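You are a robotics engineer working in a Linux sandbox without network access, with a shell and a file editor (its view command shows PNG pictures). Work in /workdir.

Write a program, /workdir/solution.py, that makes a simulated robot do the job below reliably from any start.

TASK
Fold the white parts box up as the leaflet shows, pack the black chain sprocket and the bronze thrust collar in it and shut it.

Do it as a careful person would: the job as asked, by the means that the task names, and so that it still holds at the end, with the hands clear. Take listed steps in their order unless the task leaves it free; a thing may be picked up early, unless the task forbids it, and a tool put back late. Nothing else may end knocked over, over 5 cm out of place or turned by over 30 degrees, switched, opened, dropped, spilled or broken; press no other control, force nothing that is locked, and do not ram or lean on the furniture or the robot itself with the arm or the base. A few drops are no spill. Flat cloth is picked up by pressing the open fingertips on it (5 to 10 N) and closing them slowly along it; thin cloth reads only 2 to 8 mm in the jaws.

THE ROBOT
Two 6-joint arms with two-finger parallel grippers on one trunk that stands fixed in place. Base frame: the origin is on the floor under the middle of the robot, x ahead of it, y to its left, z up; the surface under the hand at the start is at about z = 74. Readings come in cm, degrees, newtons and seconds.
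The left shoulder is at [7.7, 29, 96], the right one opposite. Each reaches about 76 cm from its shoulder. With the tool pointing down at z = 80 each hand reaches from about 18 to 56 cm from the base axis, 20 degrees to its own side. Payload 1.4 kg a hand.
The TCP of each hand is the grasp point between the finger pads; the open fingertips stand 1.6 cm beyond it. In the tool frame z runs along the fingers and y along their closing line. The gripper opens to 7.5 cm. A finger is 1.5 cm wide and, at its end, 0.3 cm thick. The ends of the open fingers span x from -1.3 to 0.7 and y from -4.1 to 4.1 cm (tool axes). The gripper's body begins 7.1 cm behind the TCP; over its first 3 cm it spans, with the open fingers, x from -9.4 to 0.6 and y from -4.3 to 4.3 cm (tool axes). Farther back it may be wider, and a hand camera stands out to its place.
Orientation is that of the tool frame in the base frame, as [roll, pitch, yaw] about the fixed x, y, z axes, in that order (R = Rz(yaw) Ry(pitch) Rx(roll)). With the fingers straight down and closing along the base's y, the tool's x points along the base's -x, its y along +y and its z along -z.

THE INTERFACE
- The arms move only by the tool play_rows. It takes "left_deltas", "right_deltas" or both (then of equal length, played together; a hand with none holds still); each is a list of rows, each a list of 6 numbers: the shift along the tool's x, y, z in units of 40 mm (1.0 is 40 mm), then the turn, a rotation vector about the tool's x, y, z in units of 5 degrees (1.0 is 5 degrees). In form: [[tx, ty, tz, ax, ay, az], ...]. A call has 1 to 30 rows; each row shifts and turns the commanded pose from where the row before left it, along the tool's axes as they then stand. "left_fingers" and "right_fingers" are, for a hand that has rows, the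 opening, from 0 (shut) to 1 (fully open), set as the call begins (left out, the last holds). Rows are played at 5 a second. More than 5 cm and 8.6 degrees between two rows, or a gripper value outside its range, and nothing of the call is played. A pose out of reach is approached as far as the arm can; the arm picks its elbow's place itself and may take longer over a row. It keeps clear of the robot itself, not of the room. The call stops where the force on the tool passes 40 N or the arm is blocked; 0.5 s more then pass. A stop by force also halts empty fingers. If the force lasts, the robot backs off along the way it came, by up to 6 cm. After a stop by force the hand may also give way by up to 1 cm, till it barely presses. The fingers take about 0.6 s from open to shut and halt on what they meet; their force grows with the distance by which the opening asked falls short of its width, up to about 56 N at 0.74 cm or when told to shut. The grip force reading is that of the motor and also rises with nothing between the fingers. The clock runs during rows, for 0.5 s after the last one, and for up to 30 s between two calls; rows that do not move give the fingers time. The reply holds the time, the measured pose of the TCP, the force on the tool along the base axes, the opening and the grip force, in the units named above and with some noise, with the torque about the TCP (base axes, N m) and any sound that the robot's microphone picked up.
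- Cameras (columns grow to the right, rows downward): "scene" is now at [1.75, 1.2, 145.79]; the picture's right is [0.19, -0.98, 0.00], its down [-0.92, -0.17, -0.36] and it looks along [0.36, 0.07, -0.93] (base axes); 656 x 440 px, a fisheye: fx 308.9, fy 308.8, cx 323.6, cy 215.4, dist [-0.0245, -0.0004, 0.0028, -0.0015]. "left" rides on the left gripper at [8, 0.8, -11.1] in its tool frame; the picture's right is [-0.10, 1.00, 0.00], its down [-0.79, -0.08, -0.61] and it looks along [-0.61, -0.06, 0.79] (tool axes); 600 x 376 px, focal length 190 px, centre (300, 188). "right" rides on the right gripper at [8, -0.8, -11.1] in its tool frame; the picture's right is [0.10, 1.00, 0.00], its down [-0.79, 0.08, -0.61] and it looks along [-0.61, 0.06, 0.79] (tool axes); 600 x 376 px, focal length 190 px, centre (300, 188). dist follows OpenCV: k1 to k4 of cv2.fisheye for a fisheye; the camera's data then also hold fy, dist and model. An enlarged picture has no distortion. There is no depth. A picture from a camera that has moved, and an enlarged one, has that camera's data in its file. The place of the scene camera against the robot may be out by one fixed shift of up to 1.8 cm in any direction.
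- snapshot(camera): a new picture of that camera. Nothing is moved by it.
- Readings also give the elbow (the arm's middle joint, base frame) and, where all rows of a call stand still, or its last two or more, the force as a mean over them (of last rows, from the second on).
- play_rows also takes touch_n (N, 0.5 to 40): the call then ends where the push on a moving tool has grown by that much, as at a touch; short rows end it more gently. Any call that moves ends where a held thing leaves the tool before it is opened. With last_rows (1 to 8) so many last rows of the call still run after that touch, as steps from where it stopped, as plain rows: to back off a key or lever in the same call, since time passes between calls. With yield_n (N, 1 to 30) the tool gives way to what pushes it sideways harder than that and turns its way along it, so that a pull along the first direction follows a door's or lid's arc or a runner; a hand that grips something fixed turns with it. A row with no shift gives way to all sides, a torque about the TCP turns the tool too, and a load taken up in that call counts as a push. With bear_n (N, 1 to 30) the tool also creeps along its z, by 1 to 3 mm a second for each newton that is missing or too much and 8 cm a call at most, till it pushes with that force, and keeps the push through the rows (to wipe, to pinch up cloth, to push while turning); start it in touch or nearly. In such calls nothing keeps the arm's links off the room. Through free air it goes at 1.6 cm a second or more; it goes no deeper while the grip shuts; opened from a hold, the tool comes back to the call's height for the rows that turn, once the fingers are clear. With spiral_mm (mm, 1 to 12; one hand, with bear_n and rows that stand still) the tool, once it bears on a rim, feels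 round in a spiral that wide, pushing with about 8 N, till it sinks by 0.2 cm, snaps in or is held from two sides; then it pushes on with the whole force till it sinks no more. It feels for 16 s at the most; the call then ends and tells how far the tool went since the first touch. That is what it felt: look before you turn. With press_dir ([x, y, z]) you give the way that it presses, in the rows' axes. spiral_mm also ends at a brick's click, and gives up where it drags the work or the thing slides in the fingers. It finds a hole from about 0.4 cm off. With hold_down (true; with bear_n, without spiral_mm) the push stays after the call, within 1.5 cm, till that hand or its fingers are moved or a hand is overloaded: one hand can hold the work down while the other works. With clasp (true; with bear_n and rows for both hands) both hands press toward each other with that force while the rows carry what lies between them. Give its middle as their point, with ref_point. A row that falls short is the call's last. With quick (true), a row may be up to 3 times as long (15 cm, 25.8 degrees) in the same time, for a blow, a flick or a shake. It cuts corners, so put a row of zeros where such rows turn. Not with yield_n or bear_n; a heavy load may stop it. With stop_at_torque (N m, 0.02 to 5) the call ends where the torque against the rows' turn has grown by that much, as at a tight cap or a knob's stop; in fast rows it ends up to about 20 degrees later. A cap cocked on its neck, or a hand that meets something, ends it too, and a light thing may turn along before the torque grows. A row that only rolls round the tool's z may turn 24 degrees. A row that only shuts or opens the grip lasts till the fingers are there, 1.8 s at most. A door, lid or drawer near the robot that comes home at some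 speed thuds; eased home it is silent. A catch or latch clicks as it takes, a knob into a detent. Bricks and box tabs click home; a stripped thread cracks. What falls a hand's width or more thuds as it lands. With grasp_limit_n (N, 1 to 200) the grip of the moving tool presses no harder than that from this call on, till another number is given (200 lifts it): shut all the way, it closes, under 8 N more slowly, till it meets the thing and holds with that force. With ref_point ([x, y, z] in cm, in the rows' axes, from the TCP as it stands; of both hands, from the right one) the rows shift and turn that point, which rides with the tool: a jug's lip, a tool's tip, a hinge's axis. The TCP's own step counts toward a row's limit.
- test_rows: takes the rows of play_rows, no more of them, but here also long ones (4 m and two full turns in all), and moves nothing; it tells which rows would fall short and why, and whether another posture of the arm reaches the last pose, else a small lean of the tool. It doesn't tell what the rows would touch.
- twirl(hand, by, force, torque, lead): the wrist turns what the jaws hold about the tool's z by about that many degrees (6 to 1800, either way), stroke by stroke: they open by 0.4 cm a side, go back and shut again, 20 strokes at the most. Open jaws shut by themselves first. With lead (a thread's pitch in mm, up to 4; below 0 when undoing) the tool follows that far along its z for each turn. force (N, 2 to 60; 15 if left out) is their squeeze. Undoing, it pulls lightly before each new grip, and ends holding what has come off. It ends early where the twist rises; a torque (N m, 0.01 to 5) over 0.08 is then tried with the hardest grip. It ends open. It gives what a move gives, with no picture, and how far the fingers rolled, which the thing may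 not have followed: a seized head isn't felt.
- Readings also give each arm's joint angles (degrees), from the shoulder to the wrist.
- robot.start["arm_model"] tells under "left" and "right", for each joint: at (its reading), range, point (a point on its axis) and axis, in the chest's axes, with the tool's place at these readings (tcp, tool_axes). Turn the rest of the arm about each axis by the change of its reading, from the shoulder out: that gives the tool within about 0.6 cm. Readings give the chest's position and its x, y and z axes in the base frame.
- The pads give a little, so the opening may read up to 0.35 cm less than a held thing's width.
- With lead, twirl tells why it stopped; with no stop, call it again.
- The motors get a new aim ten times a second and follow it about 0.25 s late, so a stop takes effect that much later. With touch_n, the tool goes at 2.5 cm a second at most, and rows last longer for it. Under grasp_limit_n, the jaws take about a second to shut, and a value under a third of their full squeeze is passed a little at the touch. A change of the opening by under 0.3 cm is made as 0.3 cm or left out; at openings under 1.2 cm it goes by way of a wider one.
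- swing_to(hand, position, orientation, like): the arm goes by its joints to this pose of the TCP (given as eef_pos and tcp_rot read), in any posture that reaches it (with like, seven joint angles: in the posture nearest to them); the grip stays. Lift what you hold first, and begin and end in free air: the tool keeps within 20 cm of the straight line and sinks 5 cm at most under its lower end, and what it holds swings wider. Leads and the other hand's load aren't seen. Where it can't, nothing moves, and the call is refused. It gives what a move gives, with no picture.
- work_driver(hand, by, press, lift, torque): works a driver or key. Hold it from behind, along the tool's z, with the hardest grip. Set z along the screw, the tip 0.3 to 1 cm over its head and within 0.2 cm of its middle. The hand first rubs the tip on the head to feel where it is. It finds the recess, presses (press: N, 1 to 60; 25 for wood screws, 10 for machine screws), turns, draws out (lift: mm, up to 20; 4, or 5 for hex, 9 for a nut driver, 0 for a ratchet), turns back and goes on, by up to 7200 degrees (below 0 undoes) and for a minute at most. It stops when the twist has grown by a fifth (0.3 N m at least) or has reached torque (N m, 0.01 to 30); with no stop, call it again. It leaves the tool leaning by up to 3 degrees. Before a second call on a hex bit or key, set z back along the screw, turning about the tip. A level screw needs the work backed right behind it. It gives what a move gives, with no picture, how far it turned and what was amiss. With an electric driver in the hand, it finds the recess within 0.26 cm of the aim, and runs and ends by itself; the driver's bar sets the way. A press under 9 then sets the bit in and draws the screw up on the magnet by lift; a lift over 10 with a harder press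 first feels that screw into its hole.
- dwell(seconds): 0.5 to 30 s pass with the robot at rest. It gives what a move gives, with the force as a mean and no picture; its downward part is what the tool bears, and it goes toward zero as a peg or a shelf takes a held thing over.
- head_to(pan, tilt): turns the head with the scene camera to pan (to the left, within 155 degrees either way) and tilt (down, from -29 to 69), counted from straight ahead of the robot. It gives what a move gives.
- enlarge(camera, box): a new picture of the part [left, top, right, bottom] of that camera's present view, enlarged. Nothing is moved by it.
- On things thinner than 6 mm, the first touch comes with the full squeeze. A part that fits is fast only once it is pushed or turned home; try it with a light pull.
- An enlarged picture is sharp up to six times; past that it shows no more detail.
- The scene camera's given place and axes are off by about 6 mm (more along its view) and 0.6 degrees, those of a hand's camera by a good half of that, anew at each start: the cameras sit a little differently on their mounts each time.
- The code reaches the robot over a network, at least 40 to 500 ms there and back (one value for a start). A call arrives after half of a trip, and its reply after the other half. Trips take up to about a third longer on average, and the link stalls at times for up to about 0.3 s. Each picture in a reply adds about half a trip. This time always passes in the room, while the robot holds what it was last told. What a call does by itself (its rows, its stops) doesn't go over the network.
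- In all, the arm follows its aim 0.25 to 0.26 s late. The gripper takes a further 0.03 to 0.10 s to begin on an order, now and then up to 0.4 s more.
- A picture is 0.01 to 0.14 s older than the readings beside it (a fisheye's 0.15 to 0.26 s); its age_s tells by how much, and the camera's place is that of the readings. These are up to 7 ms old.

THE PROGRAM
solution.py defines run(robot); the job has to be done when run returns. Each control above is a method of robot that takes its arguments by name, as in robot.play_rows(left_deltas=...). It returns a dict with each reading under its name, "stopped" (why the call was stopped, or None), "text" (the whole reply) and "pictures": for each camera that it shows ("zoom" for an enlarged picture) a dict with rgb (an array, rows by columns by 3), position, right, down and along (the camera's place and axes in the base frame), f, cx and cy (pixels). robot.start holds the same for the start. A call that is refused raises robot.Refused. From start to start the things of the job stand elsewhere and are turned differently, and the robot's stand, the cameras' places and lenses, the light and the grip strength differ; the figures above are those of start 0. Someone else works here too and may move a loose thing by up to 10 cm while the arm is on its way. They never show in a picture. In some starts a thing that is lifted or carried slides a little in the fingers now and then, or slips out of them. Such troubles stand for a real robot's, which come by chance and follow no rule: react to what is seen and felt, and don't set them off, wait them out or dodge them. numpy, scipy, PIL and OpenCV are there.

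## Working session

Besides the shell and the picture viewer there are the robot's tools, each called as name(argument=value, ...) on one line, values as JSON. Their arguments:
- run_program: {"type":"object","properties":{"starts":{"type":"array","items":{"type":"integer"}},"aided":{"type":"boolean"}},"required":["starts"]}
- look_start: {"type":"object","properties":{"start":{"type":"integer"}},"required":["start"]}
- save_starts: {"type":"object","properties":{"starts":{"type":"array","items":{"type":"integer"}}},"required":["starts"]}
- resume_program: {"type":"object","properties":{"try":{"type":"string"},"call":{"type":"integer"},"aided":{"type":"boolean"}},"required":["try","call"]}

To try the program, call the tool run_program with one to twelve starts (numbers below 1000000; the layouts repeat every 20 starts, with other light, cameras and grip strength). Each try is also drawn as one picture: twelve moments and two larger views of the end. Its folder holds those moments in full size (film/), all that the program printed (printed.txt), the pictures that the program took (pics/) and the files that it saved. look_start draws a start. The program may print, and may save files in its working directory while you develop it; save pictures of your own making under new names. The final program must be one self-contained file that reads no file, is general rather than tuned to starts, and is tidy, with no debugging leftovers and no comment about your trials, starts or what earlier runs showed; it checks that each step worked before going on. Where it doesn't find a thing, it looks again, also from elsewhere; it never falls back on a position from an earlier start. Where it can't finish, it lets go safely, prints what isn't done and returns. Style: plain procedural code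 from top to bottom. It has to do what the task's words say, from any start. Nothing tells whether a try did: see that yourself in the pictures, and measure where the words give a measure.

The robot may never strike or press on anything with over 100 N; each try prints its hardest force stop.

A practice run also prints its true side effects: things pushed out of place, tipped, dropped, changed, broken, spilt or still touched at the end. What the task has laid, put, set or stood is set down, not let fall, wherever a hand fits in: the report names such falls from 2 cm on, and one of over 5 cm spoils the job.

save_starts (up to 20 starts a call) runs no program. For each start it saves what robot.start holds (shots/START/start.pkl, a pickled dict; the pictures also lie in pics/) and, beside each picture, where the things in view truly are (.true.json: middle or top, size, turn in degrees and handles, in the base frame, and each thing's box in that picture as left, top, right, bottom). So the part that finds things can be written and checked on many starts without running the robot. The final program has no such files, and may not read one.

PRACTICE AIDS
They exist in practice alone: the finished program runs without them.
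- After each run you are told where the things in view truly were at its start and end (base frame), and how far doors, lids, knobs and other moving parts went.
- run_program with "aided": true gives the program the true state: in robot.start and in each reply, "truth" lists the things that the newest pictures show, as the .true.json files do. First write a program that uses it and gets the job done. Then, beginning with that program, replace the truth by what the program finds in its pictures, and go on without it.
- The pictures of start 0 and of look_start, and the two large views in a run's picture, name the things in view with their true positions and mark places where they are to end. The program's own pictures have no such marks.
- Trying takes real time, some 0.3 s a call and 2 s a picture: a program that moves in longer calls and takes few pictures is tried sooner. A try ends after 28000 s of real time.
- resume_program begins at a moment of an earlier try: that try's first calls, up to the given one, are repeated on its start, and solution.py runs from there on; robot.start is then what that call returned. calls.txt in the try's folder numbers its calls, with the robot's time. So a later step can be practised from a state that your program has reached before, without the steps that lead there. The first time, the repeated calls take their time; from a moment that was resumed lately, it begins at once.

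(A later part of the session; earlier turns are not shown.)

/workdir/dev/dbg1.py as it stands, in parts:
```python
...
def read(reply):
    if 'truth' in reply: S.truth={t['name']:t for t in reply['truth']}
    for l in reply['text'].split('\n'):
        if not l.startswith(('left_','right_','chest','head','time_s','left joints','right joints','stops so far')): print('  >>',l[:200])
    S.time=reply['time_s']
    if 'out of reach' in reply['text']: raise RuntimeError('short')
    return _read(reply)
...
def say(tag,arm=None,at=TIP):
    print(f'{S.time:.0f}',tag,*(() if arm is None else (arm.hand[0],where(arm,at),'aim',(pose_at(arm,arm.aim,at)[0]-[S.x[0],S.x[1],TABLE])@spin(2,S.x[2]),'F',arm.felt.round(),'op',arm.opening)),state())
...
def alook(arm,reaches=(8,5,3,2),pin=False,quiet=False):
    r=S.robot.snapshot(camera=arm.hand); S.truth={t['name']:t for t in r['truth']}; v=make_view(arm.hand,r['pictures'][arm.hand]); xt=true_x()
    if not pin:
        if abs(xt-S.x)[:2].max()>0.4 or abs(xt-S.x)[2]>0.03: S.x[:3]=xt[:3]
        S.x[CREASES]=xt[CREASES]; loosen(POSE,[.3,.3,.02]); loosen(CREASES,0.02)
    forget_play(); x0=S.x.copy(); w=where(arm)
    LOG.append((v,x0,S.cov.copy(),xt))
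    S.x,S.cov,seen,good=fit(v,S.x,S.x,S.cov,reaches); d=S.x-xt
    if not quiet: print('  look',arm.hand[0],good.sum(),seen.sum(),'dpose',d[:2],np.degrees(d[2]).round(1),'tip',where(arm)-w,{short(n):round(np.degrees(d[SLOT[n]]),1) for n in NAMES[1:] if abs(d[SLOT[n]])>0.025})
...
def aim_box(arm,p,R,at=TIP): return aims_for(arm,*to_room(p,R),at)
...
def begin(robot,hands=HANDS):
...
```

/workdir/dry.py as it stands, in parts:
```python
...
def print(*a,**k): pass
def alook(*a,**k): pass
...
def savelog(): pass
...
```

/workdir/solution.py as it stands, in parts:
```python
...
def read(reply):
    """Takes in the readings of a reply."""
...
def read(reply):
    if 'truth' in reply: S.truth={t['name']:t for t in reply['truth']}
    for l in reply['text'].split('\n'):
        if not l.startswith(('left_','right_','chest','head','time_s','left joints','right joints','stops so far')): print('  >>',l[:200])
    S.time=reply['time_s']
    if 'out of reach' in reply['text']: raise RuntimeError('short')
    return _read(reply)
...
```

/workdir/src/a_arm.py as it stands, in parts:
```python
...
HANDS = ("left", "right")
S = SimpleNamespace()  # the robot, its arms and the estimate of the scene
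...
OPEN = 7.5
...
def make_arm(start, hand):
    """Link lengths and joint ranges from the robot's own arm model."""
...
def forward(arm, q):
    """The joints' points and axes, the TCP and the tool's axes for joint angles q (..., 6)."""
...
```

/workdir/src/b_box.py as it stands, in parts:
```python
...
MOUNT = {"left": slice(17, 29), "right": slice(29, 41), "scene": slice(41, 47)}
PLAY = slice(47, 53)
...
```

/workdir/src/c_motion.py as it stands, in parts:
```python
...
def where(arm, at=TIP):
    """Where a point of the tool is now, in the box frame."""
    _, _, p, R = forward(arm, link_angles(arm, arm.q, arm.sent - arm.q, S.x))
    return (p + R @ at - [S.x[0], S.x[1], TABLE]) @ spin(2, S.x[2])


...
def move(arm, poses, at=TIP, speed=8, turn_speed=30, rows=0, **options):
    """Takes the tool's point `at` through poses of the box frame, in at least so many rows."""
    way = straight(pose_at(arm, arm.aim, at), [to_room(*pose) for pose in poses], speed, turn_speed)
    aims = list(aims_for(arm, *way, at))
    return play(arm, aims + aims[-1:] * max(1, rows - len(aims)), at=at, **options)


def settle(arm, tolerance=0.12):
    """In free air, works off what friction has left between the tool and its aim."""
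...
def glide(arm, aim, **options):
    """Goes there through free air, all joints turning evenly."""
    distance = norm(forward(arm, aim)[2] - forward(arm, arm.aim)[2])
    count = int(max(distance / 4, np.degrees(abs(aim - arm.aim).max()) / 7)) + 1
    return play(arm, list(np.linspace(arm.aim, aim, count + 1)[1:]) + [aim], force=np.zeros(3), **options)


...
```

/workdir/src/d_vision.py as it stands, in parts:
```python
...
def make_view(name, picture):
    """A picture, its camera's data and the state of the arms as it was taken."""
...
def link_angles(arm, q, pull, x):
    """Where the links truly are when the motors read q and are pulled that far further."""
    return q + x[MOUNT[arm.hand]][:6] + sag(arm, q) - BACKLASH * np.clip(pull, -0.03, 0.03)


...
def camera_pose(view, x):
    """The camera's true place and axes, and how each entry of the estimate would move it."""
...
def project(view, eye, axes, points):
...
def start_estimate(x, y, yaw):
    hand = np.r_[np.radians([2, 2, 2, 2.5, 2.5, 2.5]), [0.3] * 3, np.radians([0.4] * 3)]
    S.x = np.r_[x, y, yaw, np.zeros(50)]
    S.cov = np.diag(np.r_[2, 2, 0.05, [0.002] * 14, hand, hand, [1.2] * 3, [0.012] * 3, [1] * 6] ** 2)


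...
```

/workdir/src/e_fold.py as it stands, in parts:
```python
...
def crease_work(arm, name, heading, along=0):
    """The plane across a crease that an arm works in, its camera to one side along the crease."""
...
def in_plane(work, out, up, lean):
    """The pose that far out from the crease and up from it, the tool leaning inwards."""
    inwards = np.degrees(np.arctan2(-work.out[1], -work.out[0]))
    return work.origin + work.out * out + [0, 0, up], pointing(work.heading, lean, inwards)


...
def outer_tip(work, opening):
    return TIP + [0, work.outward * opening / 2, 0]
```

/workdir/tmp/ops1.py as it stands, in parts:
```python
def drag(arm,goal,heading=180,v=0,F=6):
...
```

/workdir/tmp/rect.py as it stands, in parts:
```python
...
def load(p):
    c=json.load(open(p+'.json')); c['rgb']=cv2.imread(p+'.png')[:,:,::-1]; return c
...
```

run_program(starts=[0], aided=true)

```text
start 0: the program crashed; ended at 69 s after 49 calls; force stops 0; side effects: order box is still touched; picture: runs/027_start0/film.png
truly, at the start (base frame, cm): white parts box middle [39.0, 14.9, 74.1], turned 6.0 degrees; black chain sprocket middle [40.5, -20.7, 74.8], turned -58.0 degrees; white parts box inside top [39.0, 15.1, 74.3], turned 6.0 degrees; bronze thrust collar middle [61.5, -8.5, 74.8], turned -108.0 degrees; white parts box left side middle [28.7, 13.7, 74.1], turned to -0.0 degrees (shut 90.0, open 0.0); white parts box inner wall middle [40.9, -1.6, 74.1], turned to -0.0 degrees (shut 90.0, open 0.0); white parts box left front ear middle [29.8, 3.5, 74.1], turned to -0.0 degrees (shut 90.0, open 0.0); white parts box wall top middle [40.5, 1.5, 74.1], turned to -0.0 degrees (shut 90.0, open 0.0); white parts box left back ear middle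 [27.6, 23.9, 74.1], turned to 0.0 degrees (shut 90.0, open 0.0); white parts box front wall middle [40.2, 4.5, 74.1], turned to -0.0 degrees (shut 90.0, open 0.0); white parts box back wall middle [37.9, 25.3, 74.1], turned to -0.0 degrees (shut 90.0, open 0.0); white parts box right side middle [49.4, 16.0, 74.1], turned to -0.0 degrees (shut 90.0, open 0.0); white parts box right front ear middle [50.5, 5.8, 74.1], turned to -0.0 degrees (shut 90.0, open 0.0); white parts box left lid wing middle [27.5, 34.4, 74.1], turned to 0.0 degrees (shut 90.0, open 0.0); white parts box right back ear middle [48.2, 26.2, 74.1], turned to 0.0 degrees (shut 90.0, open 0.0); white parts box lid middle [36.8, 35.1, 74.1], turned to 0.0 degrees (shut 90.0, open 0.0)
truly, at the end (base frame, cm): white parts box middle [34.3, 13.8, 74.1], turned 1.0 degrees; black chain sprocket middle [40.5, -20.7, 74.8], turned -58.0 degrees; white parts box inside top [34.3, 14.0, 74.3], turned 1.0 degrees; bronze thrust collar middle [61.5, -8.5, 74.8], turned -108.0 degrees; white parts box left side middle [23.9, 13.7, 74.2], turned to 0.0 degrees (shut 90.0, open 0.0); white parts box left front ear middle [24.0, 3.5, 74.2], turned to 0.0 degrees (shut 90.0, open 0.0); white parts box left back ear middle [23.8, 24.0, 74.2], turned to 0.1 degrees (shut 90.0, open 0.0); white parts box front wall middle [34.4, 3.4, 74.2], turned to 0.0 degrees (shut 90.0, open 0.0); white parts box back wall middle [34.2, 24.3, 74.2], turned to 0.0 degrees (shut 90.0, open 0.0); white parts box wall top middle [34.4, 0.3, 74.2], turned to -0.0 degrees (shut 90.0, open 0.0); white parts box inner wall middle [34.4, -2.7, 74.2], turned to -0.0 degrees (shut 90.0, open 0.0); white parts box right side middle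 [44.7, 13.9, 74.2], turned to 0.1 degrees (shut 90.0, open 0.0); white parts box left lid wing middle [24.8, 34.4, 74.2], turned to 0.0 degrees (shut 90.0, open 0.0); white parts box lid middle [34.1, 34.2, 74.2], turned to -0.0 degrees (shut 90.0, open 0.0); white parts box right front ear middle [44.8, 3.7, 74.2], turned to 0.0 degrees (shut 90.0, open 0.0); white parts box right back ear middle [44.6, 24.2, 74.2], turned to 0.1 degrees (shut 90.0, open 0.0)
truly, parts that move: white parts box left side turns from 90 (shut) to 0 (open) degrees: -0 at the start, -0 to -0 on the way, 0 at the end; white parts box inner wall turns from 90 (shut) to 0 (open) degrees: -0 at the start, -0 to -0 on the way, -0 at the end; white parts box left front ear turns from 90 (shut) to 0 (open) degrees: -0 at the start, -0 to -0 on the way, 0 at the end; white parts box wall top turns from 90 (shut) to 0 (open) degrees: -0 at the start, -0 to -0 on the way, -0 at the end; white parts box left back ear turns from 90 (shut) to 0 (open) degrees: 0 at the start, 0 to 0.1 on the way, 0.1 at the end; white parts box front wall turns from 90 (shut) to 0 (open) degrees: -0 at the start, -0 to 0.1 on the way, 0 at the end; white parts box back wall turns from 90 (shut) to 0 (open) degrees: -0 at the start, -0 to -0 on the way, 0 at the end; white parts box right side turns from 90 (shut) to 0 (open) degrees: -0 at the start, -0 to 0.8 on the way, 0.1 at the end
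T ('side', 1) 5 20 -3
  look l 63 75 dpose [ 0.06 -0.  ] -0.3 tip [ 0.    0.1  -0.14] {}
47 above l [6.25 0.17 0.97] aim [ 6.28 -0.    1.14] F [ 4. -2. -2.] op 7.49  B[35.0, 14.0, 74.2],1,0
49 pressed l [ 6.69 -0.03  0.42] aim [ 6.28 -0.    0.29] F [-1. -0. 24.] op 7.49  B[35.0, 14.0, 74.1],1,0
   outer [14.19  0.02  0.12]
52 squeeze l [ 7.34 -0.08  0.48] aim [ 6.76 -0.    0.26] F [ 0.  1. 19.] op 5.94  B[35.1, 14.0, 74.1],1,0
53 lifted 12 l [7.58 0.   0.59] aim [ 7.3  -0.    0.51] F [ 1. -1. 18.] op 4.61  B[35.0, 13.9, 74.1],1,0
55 lifted 25 l [7.81 0.02 0.68] aim [ 8.48 -0.    1.32] F [ 2. -1. 12.] op 1.84  B[35.2, 13.9, 74.1],2,0
56 lifted 40 l [7.5  0.31 0.68] aim [8.84 0.   2.44] F [ 4. -1.  8.] op 0.0  B[35.1, 13.9, 74.1],1,0
59 free l [ 6.36 -0.07  3.98] aim [ 6.28 -0.    4.14] F [-2.  0.  1.] op 7.49  B[34.3, 13.8, 74.2],1,0
LIFT ('side', -1) 10 20 -3
  look l 75 80 dpose [0.04 0.12] -0.5 tip [-0.04 -0.2   0.  ] {}
67 above l [-6.16 -0.01  1.08] aim [-6.26 -0.01  1.14] F [ 2. -4. -2.] op 7.49  B[34.3, 13.8, 74.2],1,0
  >> left hand out of reach, approached as far as the arm can: row 1 (row 1: the arm would meet the robot's body; short by 0.4 cm and 1.0 degrees)
Traceback (most recent call last):
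  File "solution.py", line 643, in run
    lift(crease_work(arm,('side',-1),90),limit=10)
    ~~~~^^^^^^^^^^^^^^^^^^^^^^^^^^^^^^^^^^^^^^^^^^
  File "solution.py", line 630, in lift
    move(arm,[P(l0)],inner(OPEN),speed=3,force=[0,0,-F],rows=3); say('pressed',arm,inner(OPEN)); print('   outer',where(arm,inner(-OPEN)))
    ~~~~^^^^^^^^^^^^^^^^^^^^^^^^^^^^^^^^^^^^^^^^^^^^^^^^^^^^^^^
  File "solution.py", line 316, in move
    return play(arm, aims + aims[-1:] * max(1, rows - len(aims)), at=at, **options)
  File "solution.py", line 612, in play
    q0=arm.q; s0=arm.sent; r=_play(arm,aims,**k); JLOG.append((arm.hand,np.array(aims),q0,s0,arm.sent,arm.q,arm.lag,arm.force)); return r
                             ~~~~~^^^^^^^^^^^^^^
  File "solution.py", line 306, in play
    reply = read(S.robot.play_rows(**{arm.hand + "_deltas": rows[k:k + 30]}, **options))
  File "solution.py", line 564, in read
    if 'out of reach' in reply['text']: raise RuntimeError('short')
                                        ^^^^^^^^^^^^^^^^^^^^^^^^^^^
RuntimeError: short
```

```bash
cd /workdir; head -12 runs/027_start0/printed.txt | cut -c1-200; python3 - <<'E'
import re
for r in ('022_start6','023_start0'):
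    print(open(f'runs/{r}/printed.txt').read()[:1500])
E
sed -n '/^def run/,$p' runs/022_start6/solution.py | head -20
```

```text
  look l 194 194 dpose [ 0. -0.] -0.0 tip [0.34 0.32 0.99] {}
  look l 88 88 dpose [0.01 0.  ] -0.1 tip [-0.05 -0.06 -0.04] {}
lag [ 0.53 -1.68  1.25 -1.59  1.28 -1.19] [ 0.42 -1.45  0.85 -1.3   1.1  -1.  ]
  look l 122 124 dpose [ 0.12 -0.08] -0.1 tip [-0.1   0.08 -0.06] {}
32 pressed l [0.12 0.01 0.67] aim [ 0.01 -0.    0.29] F [ 1.  1. 10.] op 7.49  B[39.0, 14.9, 74.1],6,0
34 dragged l [0.82 0.09 0.71] aim [ 0.01 -0.    0.29] F [ 7. -0.  8.] op 7.49  B[35.0, 14.0, 74.1],1,0
34 dragged l [ 0.94 -0.1   0.68] aim [ 0.01 -0.    0.29] F [4. 0. 7.] op 7.49  B[35.0, 14.0, 74.1],1,0
  look l 132 134 dpose [0.02 0.1 ] -0.2 tip [-0.01 -0.11 -0.  ] {}
37 up l [-1.97  0.22  7.94] aim [-2.   -0.07  7.98] F [ 0.  1. -1.] op 7.49  B[35.0, 14.0, 74.2],1,0
LIFT ('side', 1) 5 20 -3
  look l 63 75 dpose [ 0.06 -0.  ] -0.3 tip [ 0.    0.1  -0.14] {}
47 above l [6.25 0.17 0.97] aim [ 6.28 -0.    1.14] F [ 4. -2. -2.] op 7.49  B[35.0, 14.0, 74.2],1,0
 look right 77 77 [ 0.11 -0.08 -0.17] [-0.25 -2.36  0.94]
 look right 59 59 [-0.07 -0.19 -0.24] [-0.59 -2.72  1.36]
down r [-6.7  0.   0.3] at [-7.11  0.01  0.24] F [-4.2, -5.0, 8.3] op 7.5 0.0 off [-0.9  3.1 -0.  -2.5 -2.4  0.6]  B[39.1, 4.6],0,0
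close r [-6.7  0.   0.3] at [-7.38  0.02  0.19] F [-3.0, -1.5, 11.6] op 6.38 0.1 off [-1.   4.2  0.6 -0.3 -3.1 -1.5]  B[39.0, 4.6],0,0
press r [-6.7  0.   0.3] at [-7.47 -0.03  0.04] F [-4.0, -2.5, 22.8] op 6.38 0.0 off [-1.   7.5  2.3 -1.8 -6.2 -1.2]  B[39.0, 4.6],0,0
squeeze r [-6.7  0.   0.3] at [-7.31 -0.04  0.05] F [-4.2, -1.1, 22.9] op 6.05 11.5 off [-0.8  7.3  2.8 -2.2 -6.2 -1. ]  B[38.9, 4.6],0,0
3 r [-6.7  0.   0.3] at [-7.34 -0.04  0.09] F [-4.5, -1.7, 23.2] op 6.02 9.9 off [-1.2  7.6  2.1 -3.2 -5.  -2. ] ls=6 B[39.0, 4.6],0,0
10 r [-6.7  0.   0.3] at [-7.25  0.01  0.18] F [-4.1, -2.6, 23.6] op 5.99 8.2 off [-1.1  7.9  1.7 -4.9 -2.7 -2.6] ls=14 B[39.0, 4.6],0,0
20 r [-6.7  0.   0.3] at [-7.17  0.05  0.28] F [-6.0, -4.1, 23.1] op 5.91 9.6 off [-1.   8.3  0.7 -7.8  0.1 -3.7] ls=25 B[39.0, 4.6],0,0
IK short right 5.55 [ 49.68  87.2   12.4   88.    66.62 -43.2 ]
IK short right 7.21 [ 49.04  76.96  34.29  81.56  65.04 -44.58]
30 r [-6.7  0.   0.3] at [-4.84  0.52 -0.88] F [0.4, -2.3, 17.2] op 0.0 23.8 off [  0.1   5.6   2.4 -10.9   0.8  -2.8] ls=7 B[38.7, 4.7],-1,0
IK short right 2.78 [ 48.61  85.57  17.09  88.    63.95 -45.53]
IK short right 2.21 [ 48.19  88.33  12.18  88.    62.91 -46.53]
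IK short right 4.42 [ 47.79  88.42  1
 look left 69 69 [ 0.68 -0.19  0.74] [-0.56 -2.73 -0.03]
 look left 51 51 [ 0.64 -0.21  0.73] [-0.21 -2.97 -0.23]
squeeze l [-6.5  0.   0.3] at [-6.83 -0.01  0.77] F [-4.3, -1.3, 27.5] op 5.62 10.6 off [-0.9  5.7  2.1 -2.6 -7.  -0.9]  B[38.9, 14.8],6,0
20 l [-6.5  0.   0.3] at [-6.79 -0.32  1.  ] F [-3.4, -1.8, 25.1] op 5.22 6.6 off [ -0.9   5.9   1.4 -10.3  -1.1  -2.8] ls=23 B[39.0, 14.8],6,0
35 l [-6.5  0.   0.3] at [-6.62 -0.43  1.12] F [-3.2, -1.8, 25.1] op 5.08 11.4 off [ -0.8   6.1   0.6 -15.8   1.2  -4.2] ls=38 B[39.0, 14.8],6,0
open l [-6.5  0.   0.3] at [-7.2  -0.52  1.54] F [3.6, -1.5, 12.1] op 7.42 0.0 off [ 0.4  1.3  1.2 -9.8  1.7 -0.9] ls=11 B[39.0, 14.8],6,0
back l [-6.5  0.   0.3] at [-7.39  0.07  0.96] F [-0.1, -2.7, 12.1] op 7.45 0.1 off [ 0.2  1.3  1.6 -5.2 -0.1  0.6] ls=11 B[39.0, 14.8],6,0
squeeze l [-6.5  0.   0.3] at [-7.19  0.14  0.87] F [-4.0, -0.9, 20.4] op 5.15 14.9 off [-1.2  4.6  1.3 -3.5 -2.6 -1.6] ls=10 B[38.8, 14.8],6,0
10 l [-6.5  0.   0.3] at [-7.39  0.02  1.02] F [-4.7, 0.6, 21.5] op 5.15 6.4 off [-1.1  4.8  0.9 -6.  -2.  -1.9] ls=21 B[38.8, 14.8],6,0
20 l [-6.5  0.   0.3] at [-7.91 -0.09  1.49] F [-6.3, -1.9, 22.0] op 5.15 6.5 off [ -1.2   5.    0.6 -10.2   0.6  -2.3] ls=32 B[38.8, 14.8],6,0
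30 l [-6.5  0.   0.3] at [-8.47 -0.05  2.33] F [-5.3, -0.8, 23.0] op 5.15 5.6 off [ -1.3   5.3  -0.1 -14.8   2.4  -4.2] ls=44 B[38.9, 14.8],6,0
open l [-6.5  0.   0.3] at [-7.45 -0.09  1.62] F [3.8, -1.3, 3.7] op 7.49 0.0 off [ 0.6 -0.5  1.  -4.7  1.1  0
def run(robot):
    begin(robot); h='right'
    inner=lambda op:np.array([0.05,-op/2,1.6])
    R=ori(-90,-3,0); P=[-6.7,0,0.3]
    go(h,[[-6.7,-12,6],[-6.7,0,4]],R,fingers=1,v=15,tip=inner(7.5)); look(h)
    go(h,[-6.7,0,1.3],R,tip=inner(7.5)); look(h)
    go(h,P,R,tag='down',v=3,F=[0,0,-6],tip=inner(7.5),n=3)
    go(h,P,R,tag='close',v=3,F=[0,0,-10],tip=inner(6.4),n=3,fingers=6.4/7.5); zoom(h)
    go(h,P,R,tag='press',F=[0,0,-22],tip=inner(6.4),n=3)
    go(h,P,R,tag='squeeze',tip=inner(6.4),n=5,fingers=0,grasp_limit_n=10); zoom(h)
    for a in (3,10,20,30,40):
        go(h,P,ori(-90,a,0),tag=a,tip=inner(6.3),w=3)
        if a in (10,40): zoom(h)
    go(h,P,ori(-90,40,0),tag='open',tip=inner(7.5),fingers=1,F=[0,0,-8],n=3,grasp_limit_n=200)
    go(h,[-6.7,0,6],ori(-90,20,0),tag='up',tip=inner(7.5),F=[0,0,0])
    take(robot.dwell(seconds=20)); go(h,[-6.7,0,6],ori(-90,20,0),tag='later',tip=inner(7.5))
```

```bash
cd /workdir; python3 - <<'E'
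import cv2,numpy as np,pickle
T=[]
for n in (0,1,2,3):
    st=pickle.load(open(f'shots/{n}/start.pkl','rb'))
    T.append(np.hstack([cv2.resize(st['pictures'][h]['rgb'][145:205,230:370,::-1],None,fx=5,fy=5,interpolation=cv2.INTER_CUBIC) for h in ('left','right')]))
cv2.imwrite('tmp/a.png',np.vstack(T))
E
```

```text
(no output)
```

View /workdir/tmp/a.png

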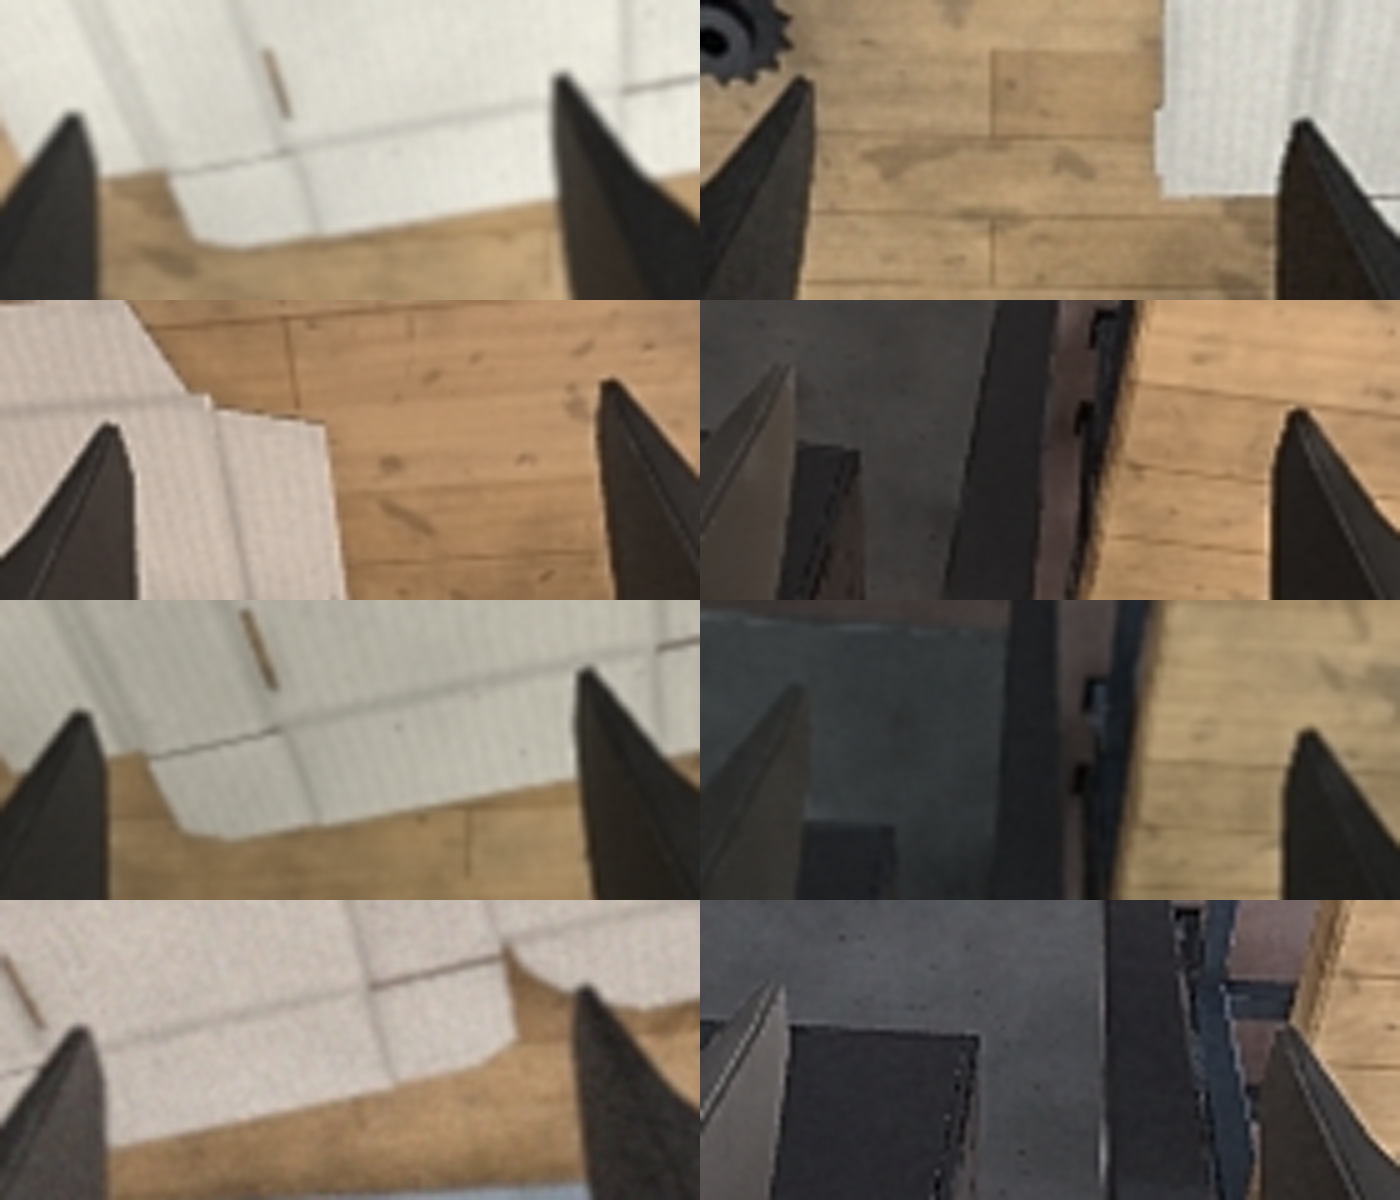

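```bash
cd /workdir; cat >> src/d_vision.py <<'E'


def fingertip_pixel(view, expected):
    """The apex of the dark finger that points up the picture near this pixel, or None."""
    corner = np.round(expected).astype(int) - 16
    patch = view.rgb[corner[1]:corner[1] + 36, corner[0]:corner[0] + 33, 0].astype(np.float32)
    patch = cv2.GaussianBlur(cv2.resize(patch, None, fx=4, fy=4, interpolation=cv2.INTER_CUBIC), (0, 0), 2)
    finger, ground = np.percentile(patch[-8:], 10), np.median(patch)
    labels = cv2.connectedComponents((patch < (finger + ground) / 2).astype(np.uint8))[1]
    rows, columns = np.nonzero(labels == labels[-1, patch[-1].argmin()])
    if ground < 1.6 * finger or rows.min() < 4 or np.sum(rows == rows.min() + 12) > 28:
        return None
    return corner + (np.array([columns[rows < rows.min() + 5].mean(), rows.min() - 0.5]) - 1.5) / 4


def fit_fingertips(view):
    """Places a hand's camera against its own fingertips."""
    arm, slots = S.arms[view.name], np.r_[MOUNT[view.name]][6:]
    _, _, p, R = forward(arm, link_angles(arm, *view.arms[arm.hand][:2], S.x) + S.x[PLAY])
    for side in (-1, 1):
        tip = p + R @ (APEX * [1, side, 1] + [0, side * arm.opening / 2, 0])
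        expected, *moved = [project(view, *camera_pose(view, x)[:2], tip)
                            for x in [S.x, *(S.x + 1e-4 * np.eye(len(S.x))[slots])]]
        found = fingertip_pixel(view, expected)
        if found is not None:
            J = np.zeros((2, len(S.x)))
            J[:, slots] = (moved - expected).T / 1e-4
            gain = S.cov @ J.T @ np.linalg.inv(J @ S.cov @ J.T + 0.4 ** 2 * np.eye(2))
            S.x, S.cov = S.x + gain @ (found - expected), S.cov - gain @ J @ S.cov


APEX = np.array([0.6, 0.12, 1.6])
E
cat > tmp/t5.py <<'E'
for f in ('src/a_arm','src/b_box','src/c_motion','src/d_vision','dev/dbg0'): exec(open(f+'.py').read())
out={h:[] for h in HANDS}
for n in range(20):
    st=pickle.load(open(f'shots/{n}/start.pkl','rb')); S.arms={h:make_arm(st,h) for h in HANDS}; read(st); start_estimate(0,0,0)
    for h in HANDS:
        v=make_view(h,st['pictures'][h]); arm=S.arms[h]; _,_,p,R=forward(arm,arm.q); d=[]
        for side in (-1,1):
            e=project(v,v.p,v.R,p+R@(APEX*[1,side,1]+[0,side*arm.opening/2,0])); f=fingertip_pixel(v,e)
            d+=[np.nan]*2 if f is None else list(f-e)
        out[h].append(d+list((v.p-p)@R)+[v.f[0]])
for h in HANDS:
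    o=np.array(out[h]); print(h); print(o[:8]); print(np.isfinite(o).sum(0),np.nanmean(o,0),np.nanstd(o,0),'sep',np.nanmean(o[:,2]-o[:,0]),np.nanstd(o[:,2]-o[:,0]),np.nanstd(o[:,3]-o[:,1]))
E
python3 tmp/t5.py
```

```text
left
[[ -6.     0.18  -7.7    0.75   8.01   0.77 -11.11 189.6 ]
 [  1.58   1.78   2.42   1.43   8.03   0.8  -11.13 189.6 ]
 [ -4.2   -0.53  -2.43  -0.56   8.06   0.8  -11.11 189.6 ]
 [ -4.14   1.95  -2.57   2.41   8.07   0.81 -11.11 189.6 ]
 [ -3.54  -0.43   1.73  -0.73   8.06   0.79 -11.11 189.6 ]
 [  0.31   3.73   6.     2.99   8.03   0.82 -11.12 189.6 ]
 [ -0.12  -4.18   2.3   -4.78   8.03   0.8  -11.12 189.6 ]
 [  1.16  -1.68   5.04  -2.41   8.05   0.78 -11.13 189.6 ]]
[20 20 19 19 20 20 20 20] [ -0.8    0.47   1.83   0.08   8.05   0.8  -11.11 189.6 ] [2.21 3.06 3.54 3.4  0.03 0.02 0.02 0.  ] sep 2.6538013923019093 2.914583832136669 0.4879495892980448
right
[[ -0.8    0.79  -0.31   0.71   7.99  -0.85 -11.01 189.6 ]
 [   nan    nan   0.54  -2.27   8.08  -0.71 -11.05 189.6 ]
 [   nan    nan   2.63   2.08   8.09  -0.73 -11.01 189.6 ]
 [   nan    nan    nan    nan   8.08  -0.86 -11.04 189.6 ]
 [   nan    nan    nan    nan   8.09  -0.81 -11.06 189.6 ]
 [   nan    nan   9.34   1.21   8.09  -0.71 -11.04 189.6 ]
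 [   nan    nan   0.81   3.38   8.    -0.7  -11.05 189.6 ]
 [   nan    nan    nan    nan   8.07  -0.86 -11.02 189.6 ]]
[ 8  8 15 15 20 20 20 20] [  0.06   3.32   0.53   1.07   8.06  -0.78 -11.04 189.6 ] [4.1  6.07 3.36 2.75 0.05 0.06 0.02 0.  ] sep -0.1537352701241197 2.5988777153913656 6.198902054310911
```

```bash
cd /workdir; sed -i 's/APEX = np.array(\[0.6, 0.12, 1.6\])/APEX = np.array([0.6, 0.15, 1.6])/; s/\[0.3\] \* 3, np.radians(\[0.4\] \* 3)/0.35, 0.3, 0.4, np.radians([0.4] * 3)/' src/d_vision.py
sed -i 's/    forget_play(); x0=S.x.copy(); w=where(arm)/    forget_play(); w=where(arm)\n    if pin: fit_fingertips(v)\n    x0=S.x.copy()/; s/        print(.lag.,np.degrees(arm.sent-arm.q),np.degrees(arm.lag))/        print("mount",S.x[MOUNT[h]][6:9],np.degrees(S.x[MOUNT[h]][9:]),np.degrees(S.x[MOUNT[h]][:6]))/' dev/dbg1.py
cat > tmp/ops2.py <<'E'
def lift(w,tops=(12,25,40),F=20,sq=0.35,share=0.75):
    arm=w.arm; L=w.length; op=L+0.9; outer=outer_tip(w,op)
    print('LIFT',w.name,F,sq,share)
    glide(arm,aim_box(arm,*in_plane(w,L+.7,4,-7),outer),opening=op); alook(arm)
    move(arm,[in_plane(w,L+.7,0.4,-7)],outer); settle(arm); say('above',arm,outer)
    move(arm,[in_plane(w,L+.7,-.15,-7)],outer,force=[0,0,-3],rows=2); say('down',arm,outer)
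    move(arm,[in_plane(w,L-.4,-.15,-7)],outer,force=[0,0,-3]-w.out*2,speed=3); say('slid',arm,outer); alook(arm)
    at=outer_tip(w,op*(1-2*share))
    move(arm,[in_plane(w,L-op*share,-.15+.3*share,-2.5)],at,force=[0,0,-F],rows=5); say('pressed',arm,outer); print('   inner',where(arm,outer_tip(w,-op)))
    op=L+sq; inner=outer_tip(w,-op); P=lambda a:in_plane(w,-sq-.15,0.15,a)
    move(arm,[P(-2.5)],inner,rows=3,opening=op); say('squeeze',arm,inner); print('   grip',S.grip[arm.hand])
    for top in tops:
        move(arm,[P(top)],inner,turn_speed=25); say('lifted %d'%top,arm,inner); print('   grip',S.grip[arm.hand])
    move(arm,[P(top)],inner,opening=OPEN,force=[0,0,-5],rows=3)
    move(arm,[in_plane(w,0,4,top/2)],inner,force=[0,0,0]); say('free',arm,inner)
E
sed -i "s/    S.time=reply\['time_s'\]/    S.time=reply['time_s']; S.grip={h:reply[h+'_gripper_force'] for h in HANDS}/" dev/dbg1.py
cat tmp/ops1.py tmp/ops2.py - <<'E' | ./b.sh
def run(robot):
    begin(robot,['left']); arm=S.arms['left']
    drag(arm,(36,14,0))
    lift(crease_work(arm,('side',1),90))
    lift(crease_work(arm,('side',-1),90),sq=0.2)
    lift(crease_work(arm,('wing',1),90,22),F=14)
    lift(crease_work(arm,('wing',-1),90,22),F=26,share=0.5)
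    lift(crease_work(arm,'flap',180))
    lift(crease_work(arm,'inner',180))
    savelog()
E
python3 dry.py 0
```

```text
dry ok 114.79999999999991
```

run_program(starts=[0], aided=true)

```text
start 0: the program ran to its end; ended at 163 s after 122 calls; force stops 0; side effects: none; picture: runs/028_start0/film.png
truly, at the start (base frame, cm): white parts box middle [39.0, 14.9, 74.1], turned 6.0 degrees; black chain sprocket middle [40.5, -20.7, 74.8], turned -58.0 degrees; white parts box inside top [39.0, 15.1, 74.3], turned 6.0 degrees; bronze thrust collar middle [61.5, -8.5, 74.8], turned -108.0 degrees; white parts box left side middle [28.7, 13.7, 74.1], turned to -0.0 degrees (shut 90.0, open 0.0); white parts box inner wall middle [40.9, -1.6, 74.1], turned to -0.0 degrees (shut 90.0, open 0.0); white parts box left front ear middle [29.8, 3.5, 74.1], turned to -0.0 degrees (shut 90.0, open 0.0); white parts box wall top middle [40.5, 1.5, 74.1], turned to -0.0 degrees (shut 90.0, open 0.0); white parts box left back ear middle [27.6, 23.9, 74.1], turned to 0.0 degrees (shut 90.0, open 0.0); white parts box front wall middle [40.2, 4.5, 74.1], turned to -0.0 degrees (shut 90.0, open 0.0); white parts box back wall middle [37.9, 25.3, 74.1], turned to -0.0 degrees (shut 90.0, open 0.0); white parts box right side middle [49.4, 16.0, 74.1], turned to -0.0 degrees (shut 90.0, open 0.0); white parts box right front ear middle [50.5, 5.8, 74.1], turned to -0.0 degrees (shut 90.0, open 0.0); white parts box left lid wing middle [27.5, 34.4, 74.1], turned to 0.0 degrees (shut 90.0, open 0.0); white parts box right back ear middle [48.2, 26.2, 74.1], turned to 0.0 degrees (shut 90.0, open 0.0); white parts box lid middle [36.8, 35.1, 74.1],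 turned to 0.0 degrees (shut 90.0, open 0.0)
truly, at the end (base frame, cm): white parts box middle [37.8, 14.4, 74.2], turned 4.0 degrees; black chain sprocket middle [40.5, -20.7, 74.8], turned -58.0 degrees; white parts box inside top [37.8, 14.6, 74.3], turned 4.0 degrees; bronze thrust collar middle [61.5, -8.5, 74.8], turned -108.0 degrees; white parts box inner wall middle [39.0, -2.1, 74.2], turned to 0.0 degrees (shut 90.0, open 0.0); white parts box wall top middle [38.7, 1.0, 74.2], turned to 0.2 degrees (shut 90.0, open 0.0); white parts box front wall middle [38.5, 4.0, 74.2], turned to -0.0 degrees (shut 90.0, open 0.0); white parts box left front ear middle [28.3, 3.5, 75.0], turned to 0.0 degrees (shut 90.0, open 0.0); white parts box right front ear middle [48.9, 5.0, 74.2], turned to 0.0 degrees (shut 90.0, open 0.0); white parts box left side middle [27.5, 13.7, 75.0], turned to 18.5 degrees (shut 90.0, open 0.0); white parts box right side middle [48.2, 15.2, 74.2], turned to 0.0 degrees (shut 90.0, open 0.0); white parts box back wall middle [37.0, 24.8, 74.1], turned to 0.0 degrees (shut 90.0, open 0.0); white parts box left back ear middle [26.8, 23.9, 75.0], turned to 0.0 degrees (shut 90.0, open 0.0); white parts box right back ear middle [47.4, 25.4, 74.2], turned to 0.0 degrees (shut 90.0, open 0.0); white parts box lid middle [36.3, 34.7, 74.1], turned to -0.0 degrees (shut 90.0, open 0.0); white parts box left lid wing middle [27.1, 34.4, 74.7], turned to 14.9 degrees (shut 90.0, open 0.0)
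truly, parts that move: white parts box left side turns from 90 (shut) to 0 (open) degrees: -0 at the start, -0 to 45.9 on the way, 18.5 at the end; white parts box inner wall turns from 90 (shut) to 0 (open) degrees: -0 at the start, -0 to -0 on the way, 0 at the end; white parts box left front ear turns from 90 (shut) to 0 (open) degrees: -0 at the start, -0 to -0 on the way, 0 at the end; white parts box wall top turns from 90 (shut) to 0 (open) degrees: -0 at the start, -0 to 0.2 on the way, 0.2 at the end; white parts box left back ear turns from 90 (shut) to 0 (open) degrees: 0 at the start, 0 to 0 on the way, 0 at the end; white parts box front wall turns from 90 (shut) to 0 (open) degrees: -0 at the start, -0 to -0 on the way, -0 at the end; white parts box back wall turns from 90 (shut) to 0 (open) degrees: -0 at the start, -0 to -0 on the way, 0 at the end; white parts box right side turns from 90 (shut) to 0 (open) degrees: -0 at the start, -0 to -0 on the way, 0 at the end
32.91  0.54] F [ 3.  1. -2.] op 5.62 s-=18 w-=15 B[37.7, 14.2, 74.2],4,0
130 down l [-0.02 32.97  0.39] aim [ 0.01 32.91 -0.01] F [ 0. -0.  7.] op 5.58 s-=18 w-=15 B[37.7, 14.2, 74.2],4,0
131 slid l [-0.16 32.96  0.31] aim [ 0.01 31.81 -0.01] F [2. 6. 2.] op 5.62 s-=18 w-=15 B[37.7, 14.2, 74.2],4,0
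  look l 97 97 dpose [ 0.08 -0.13] -0.7 tip [ 0.05 -0.17 -0.  ] {}
133 pressed l [ 0.07 32.68  0.41] aim [ 0.01 32.2   0.03] F [ 3.  3. 18.] op 5.62 s-=18 w-=15 B[37.7, 14.2, 74.2],4,0
   inner [ 0.04 27.07  0.59]
134 squeeze l [ 0.03 27.12  0.55] aim [ 0.01 27.    0.29] F [-1. -4. 16.] op 5.11 s-=18 w-=15 B[37.7, 14.2, 74.2],4,0
   grip 1.5
136 lifted 12 l [-0.02 27.12  0.6 ] aim [ 0.01 27.    0.29] F [ 2.  1. 18.] op 5.08 s-=18 w-=15 B[37.7, 14.2, 74.2],4,0
   grip 0.1
137 lifted 25 l [-0.06 26.99  0.6 ] aim [ 0.01 26.99  0.29] F [ 0. -1. 24.] op 5.0 s-=18 w-=15 B[37.7, 14.2, 74.2],4,0
   grip 0.0
139 lifted 40 l [-0.04 26.93  0.58] aim [ 0.01 26.99  0.29] F [-4.  0. 22.] op 4.97 s-=18 w-=15 B[37.7, 14.2, 74.2],4,0
   grip 0.1
142 free l [ 0.03 27.62  4.08] aim [ 0.01 27.49  4.14] F [ 0. -1. -2.] op 7.49 s-=18 w-=15 B[37.7, 14.1, 74.2],4,0
LIFT inner 20 0.35 0.75
  look l 88 88 dpose [0.29 0.13] -0.6 tip [-0.25 -0.16 -0.01] {}
151 above l [ -0.09 -19.93   0.49] aim [  0.01 -19.91   0.54] F [ 2. -2.  0.] op 6.26 s-=18 w-=15 B[37.7, 14.1, 74.2],4,0
152 down l [ -0.06 -20.11   0.38] aim [  0.01 -19.91  -0.01] F [-5.  5.  8.] op 6.26 s-=18 w-=15 B[37.7, 14.1, 74.2],4,0
153 slid l [ -0.35 -20.11   0.42] aim [  0.01 -18.81  -0.01] F [ 2. -8.  3.] op 6.3 s-=18 w-=15 B[37.7, 14.1, 74.2],4,0
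  look l 68 68 dpose [ 0.27 -0.05] -1.2 tip [ 0.19  0.18 -0.01] {}
155 pressed l [  0.07 -19.83   0.38] aim [  0.01 -19.2    0.01] F [ 1. -2. 18.] op 6.26 s-=18 w-=15 B[37.7, 14.1, 74.2],4,0
   inner [  0.07 -13.57   0.54]
156 squeeze l [  0.12 -13.53   0.45] aim [  0.01 -13.35   0.29] F [-3.  4. 22.] op 5.69 s-=18 w-=15 B[37.7, 14.1, 74.2],4,0
   grip 1.0
158 lifted 12 l [ -0.03 -13.43   0.57] aim [  0.01 -13.34   0.29] F [ 2. -3. 19.] op 5.62 s-=18 w-=15 B[37.7, 14.1, 74.2],4,0
   grip 0.1
159 lifted 25 l [ -0.06 -13.28   0.59] aim [  0.01 -13.34   0.29] F [ 2. -2. 18.] op 5.62 s-=18 w-=15 B[37.7, 14.1, 74.2],4,0
   grip 0.0
160 lifted 40 l [ -0.08 -13.2    0.67] aim [  0.01 -13.34   0.29] F [ 1. -1. 18.] op 5.54 s-=18 w-=15 B[37.7, 14.1, 74.2],4,0
   grip 0.0
163 free l [  0.06 -13.92   4.47] aim [  0.01 -13.84   4.14] F [-6.  4. -0.] op 7.45 s-=18 w-=15 B[37.8, 14.4, 74.2],4,0
```

```bash
cd /workdir; cat runs/028_start0/printed.txt | cut -c1-170 | head -75
```

```text
  look l 195 195 dpose [ 0. -0.] -0.0 tip [ 0.32 -0.14  0.71] {}
  look l 53 86 dpose [0.01 0.  ] -0.1 tip [-0.01 -0.    0.01] {}
mount [ 0.26  0.43 -0.24] [-0.14 -0.42 -0.37] [ 0.84 -2.63  1.46 -1.69  1.72  0.22]
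  look l 123 125 dpose [ 0.1  -0.01] -0.1 tip [-0.09  0.03 -0.02] {}
31 pressed l [0.06 0.08 0.66] aim [ 0.01 -0.    0.29] F [ 0.  1. 12.] op 7.49  B[39.0, 14.9, 74.1],6,0
33 dragged l [0.68 0.17 0.72] aim [ 0.01 -0.    0.29] F [ 7. -1.  8.] op 7.49  B[37.2, 14.1, 74.1],3,0
34 dragged l [ 0.71 -0.01  0.66] aim [ 0.01 -0.    0.29] F [4. 1. 6.] op 7.49  B[37.2, 14.1, 74.1],3,0
  look l 129 129 dpose [-0.05  0.12] 0.0 tip [ 0.05 -0.13 -0.  ] {}
37 up l [-1.1   0.05  7.82] aim [-1.14 -0.17  7.98] F [-0.  1. -2.] op 7.49  B[37.2, 14.1, 74.2],3,0
LIFT ('side', 1) 20 0.35 0.75
  look l 71 86 dpose [0.15 0.  ] -0.2 tip [-0.15  0.16 -0.04] {}
42 above l [13.83  0.08  0.54] aim [13.88 -0.    0.54] F [-1.  1.  2.] op 6.41  B[37.2, 14.1, 74.2],3,0
43 down l [13.99 -0.03  0.31] aim [13.88 -0.   -0.01] F [-1.  1.  6.] op 6.41  B[37.2, 14.1, 74.2],3,0
44 slid l [13.86  0.22  0.3 ] aim [12.78 -0.   -0.01] F [ 9. -1.  3.] op 6.41  B[37.2, 14.1, 74.2],3,0
  look l 55 56 dpose [0.18 0.05] -0.1 tip [-0.02 -0.08 -0.01] {}
46 pressed l [13.8  -0.09  0.44] aim [13.18 -0.    0.01] F [ 5. -2. 18.] op 6.41  B[37.1, 14.1, 74.1],3,0
   inner [ 7.38 -0.06  0.54]
48 squeeze l [ 7.47 -0.1   0.46] aim [ 7.16 -0.    0.29] F [-5. -0. 21.] op 5.9  B[37.1, 14.1, 74.1],3,0
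   grip 1.1
49 lifted 12 l [7.24 0.06 0.59] aim [ 7.16 -0.    0.29] F [ 3. -0. 20.] op 5.87  B[37.1, 14.1, 74.1],3,0
   grip 0.1
51 lifted 25 l [7.1  0.19 0.62] aim [ 7.16 -0.    0.29] F [ 1. -0. 18.] op 5.83  B[37.1, 14.1, 74.1],3,0
   grip 0.1
52 lifted 40 l [6.77 0.51 0.5 ] aim [7.15 0.   0.29] F [ 0.  0. 18.] op 5.8  B[37.1, 14.1, 74.1],3,0
   grip 0.0
55 free l [7.82 0.05 4.22] aim [ 7.66 -0.    4.14] F [-6.  2.  0.] op 7.49  B[37.1, 14.1, 74.2],3,0
LIFT ('side', -1) 20 0.2 0.75
  look l 79 82 dpose [0.19 0.12] 0.2 tip [ 0.09 -0.04  0.  ] {}
63 above l [-13.97   0.05   0.45] aim [-13.86  -0.01   0.54] F [ 3. -1. -2.] op 6.41  B[37.1, 14.1, 74.2],3,0
64 down l [-14.04   0.13  -0.22] aim [-13.86  -0.01  -0.01] F [-0.  0.  5.] op 6.41  B[37.1, 14.1, 74.1],3,0
66 slid l [-12.72   0.11  -0.17] aim [-12.76  -0.01  -0.01] F [-5.  2.  3.] op 6.41  B[37.5, 14.2, 74.2],4,0
  look l 66 66 dpose [0.09 0.08] -0.6 tip [-0.3  0.  -0. ] {}
68 pressed l [-13.07   0.11   0.18] aim [-13.15  -0.01   0.  ] F [-4.  0. 22.] op 6.41 s-=2 B[37.5, 14.2, 74.1],4,0
   inner [-6.66  0.05  0.51]
69 squeeze l [-7.27  0.11  0.56] aim [-7.29 -0.01  0.29] F [ 4. -0. 18.] op 5.9 s-=2 B[37.5, 14.2, 74.1],4,0
   grip 11.2
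70 lifted 12 l [-7.19 -0.12  0.57] aim [-7.29 -0.01  0.29] F [-5.  0. 24.] op 5.83 s-=18 B[37.5, 14.2, 74.1],4,0
   grip 7.5
72 lifted 25 l [-6.98 -0.16  0.58] aim [-7.29 -0.01  0.29] F [-5.  0. 23.] op 5.76 s-=30 B[37.5, 14.2, 74.1],4,0
   grip 3.2
73 lifted 40 l [-6.78 -0.34  0.47] aim [-7.29 -0.    0.28] F [-5.  1. 23.] op 5.65 s-=46 B[37.5, 14.2, 74.1],4,0
   grip 0.2
76 free l [-7.65 -0.05  4.07] aim [-7.64 -0.01  4.14] F [ 4. -2. -2.] op 7.49 s-=18 B[37.5, 14.2, 74.2],4,0
LIFT ('wing', 1) 14 0.35 0.75
  look l 107 109 dpose [ 0.03 -0.08] -0.7 tip [0.04 0.16 0.  ] {}
84 above l [12.66 21.9   0.51] aim [12.61 22.    0.54] F [ 5.  0. -1.] op 5.62 s-=18 B[37.5, 14.2, 74.2],4,0
86 down l [12.73 21.95  0.35] aim [12.61 22.   -0.01] F [-1. -2.  7.] op 5.58 s-=18 B[37.5, 14.2, 74.2],4,0
87 slid l [12.51 21.99  0.29] aim [11.51 22.   -0.01] F [ 7. -1.  2.] op 5.62 s-=18 B[37.5, 14.2, 74.2],4,0
  look l 105 105 dpose [-0.   -0.03] -0.6 tip [ 0.07 -0.06  0.  ] {}
89 pressed l [12.47 21.85  0.45] aim [11.91 22.    0.03] F [ 4. -1. 13.] op 5.62 s-=18 B[37.4, 14.2, 74.2],4,0
   inner [ 6.9  21.87  0.58]
90 squeeze l [ 6.89 21.88  0.52] aim [ 6.73 22.    0.29] F [-4. -2. 14.] op 5.0 s-=18 B[37.4, 14.2, 74.2],4,0
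   grip 0.7
91 lifted 12 l [ 6.74 22.    0.62] aim [ 6.73 22.    0.29] F [ 3. -0. 14.] op 4.97 s-=18 B[37.4, 14.2, 74.2],4,0
   grip 0.1
93 lifted 25 l [ 6.58 21.85  0.66] aim [ 6.73 22.    0.29] F [-0. -1. 16.] op 4.97 s-=18 B[37.4, 14.2, 74.2],4,0
   grip 0.0
94 lifted 40 l [ 6.15 22.08  0.36] aim [ 6.72 22.    0.29] F [-6. -2. 25.] op 4.9 s-=18 B[37.4, 14.2, 74.2],4,0
   grip 0.0
97 free l [ 7.6  22.13  4.35] aim [ 7.23 22.    4.14] F [-4. -1.  0.] op 7.49 s-=18 B[37.5, 14.2, 74.2],4,0
LIFT ('wing', -1) 26 0.35 0.5
  look l 101 101 dpose [-0.05 -0.08] -0.2 tip [0.19 0.1  0.  ] {}
105 above l [-12.74  22.09   0.56] aim [-12.59  22.     0.54] F [-0. -1.  2.] op 5.62 s-=18 B[37.5, 14.2, 74.2],4,0
106 down l [-13.07  22.13  -0.11] aim [-12.59  22.    -0.01] F [-0. -1.  7.] op 5.58 s-=18 B[37.5, 14.2, 74.2],4,0
107 slid l [-11.4   22.12  -0.05] aim [-11.49  22.    -0.01] F [-4. -2.  3.] op 5.62 s-=18 B[37.7, 14.2, 74.2],4,0
  look l 86 86 dpose [-0.14 -0.06] -0.8 tip [-0.35 -0.1   0.  ] {}
109 pressed l [-11.99  21.96   0.07] aim [-11.88  22.     0.02] F [-5. -3. 27.] op 5.58 s-=18 B[37.7, 14.2, 74.2],4,0
   inner [-6.41 22.03  0.26]
110 squeeze l [-7.03 22.04  0.36] aim [-6.71 22.    0.3 ] F [ 4. -1. 19.] op 5.29 s-=18 B[37.7, 14.2, 74.2],4,0
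   grip 15.6
112 lifted 12 l [-6.54 22.01  0.37] aim [-6.7  22.    0.29] F [-4. -4. 27.] op 5.22 s-=18 w-=18 B[37.7, 14.2, 74.2],4,0
   grip 12.7
113 lifted 25 l [-6.11 21.99  0.49] aim [-6.71 22.    0.29] F [-3. -2. 29.] op 5.11 s-=18 w-=33 B[37.7, 14.2, 74.2],4,0
   grip 5.5
115 lifted 40 l [-5.79 22.    0.34] aim [-6.71 22.    0.28] F [-2. -1. 29.] op 4.82 s-=18 w-=15 B[37.7, 14.2, 74.2],4,0
```

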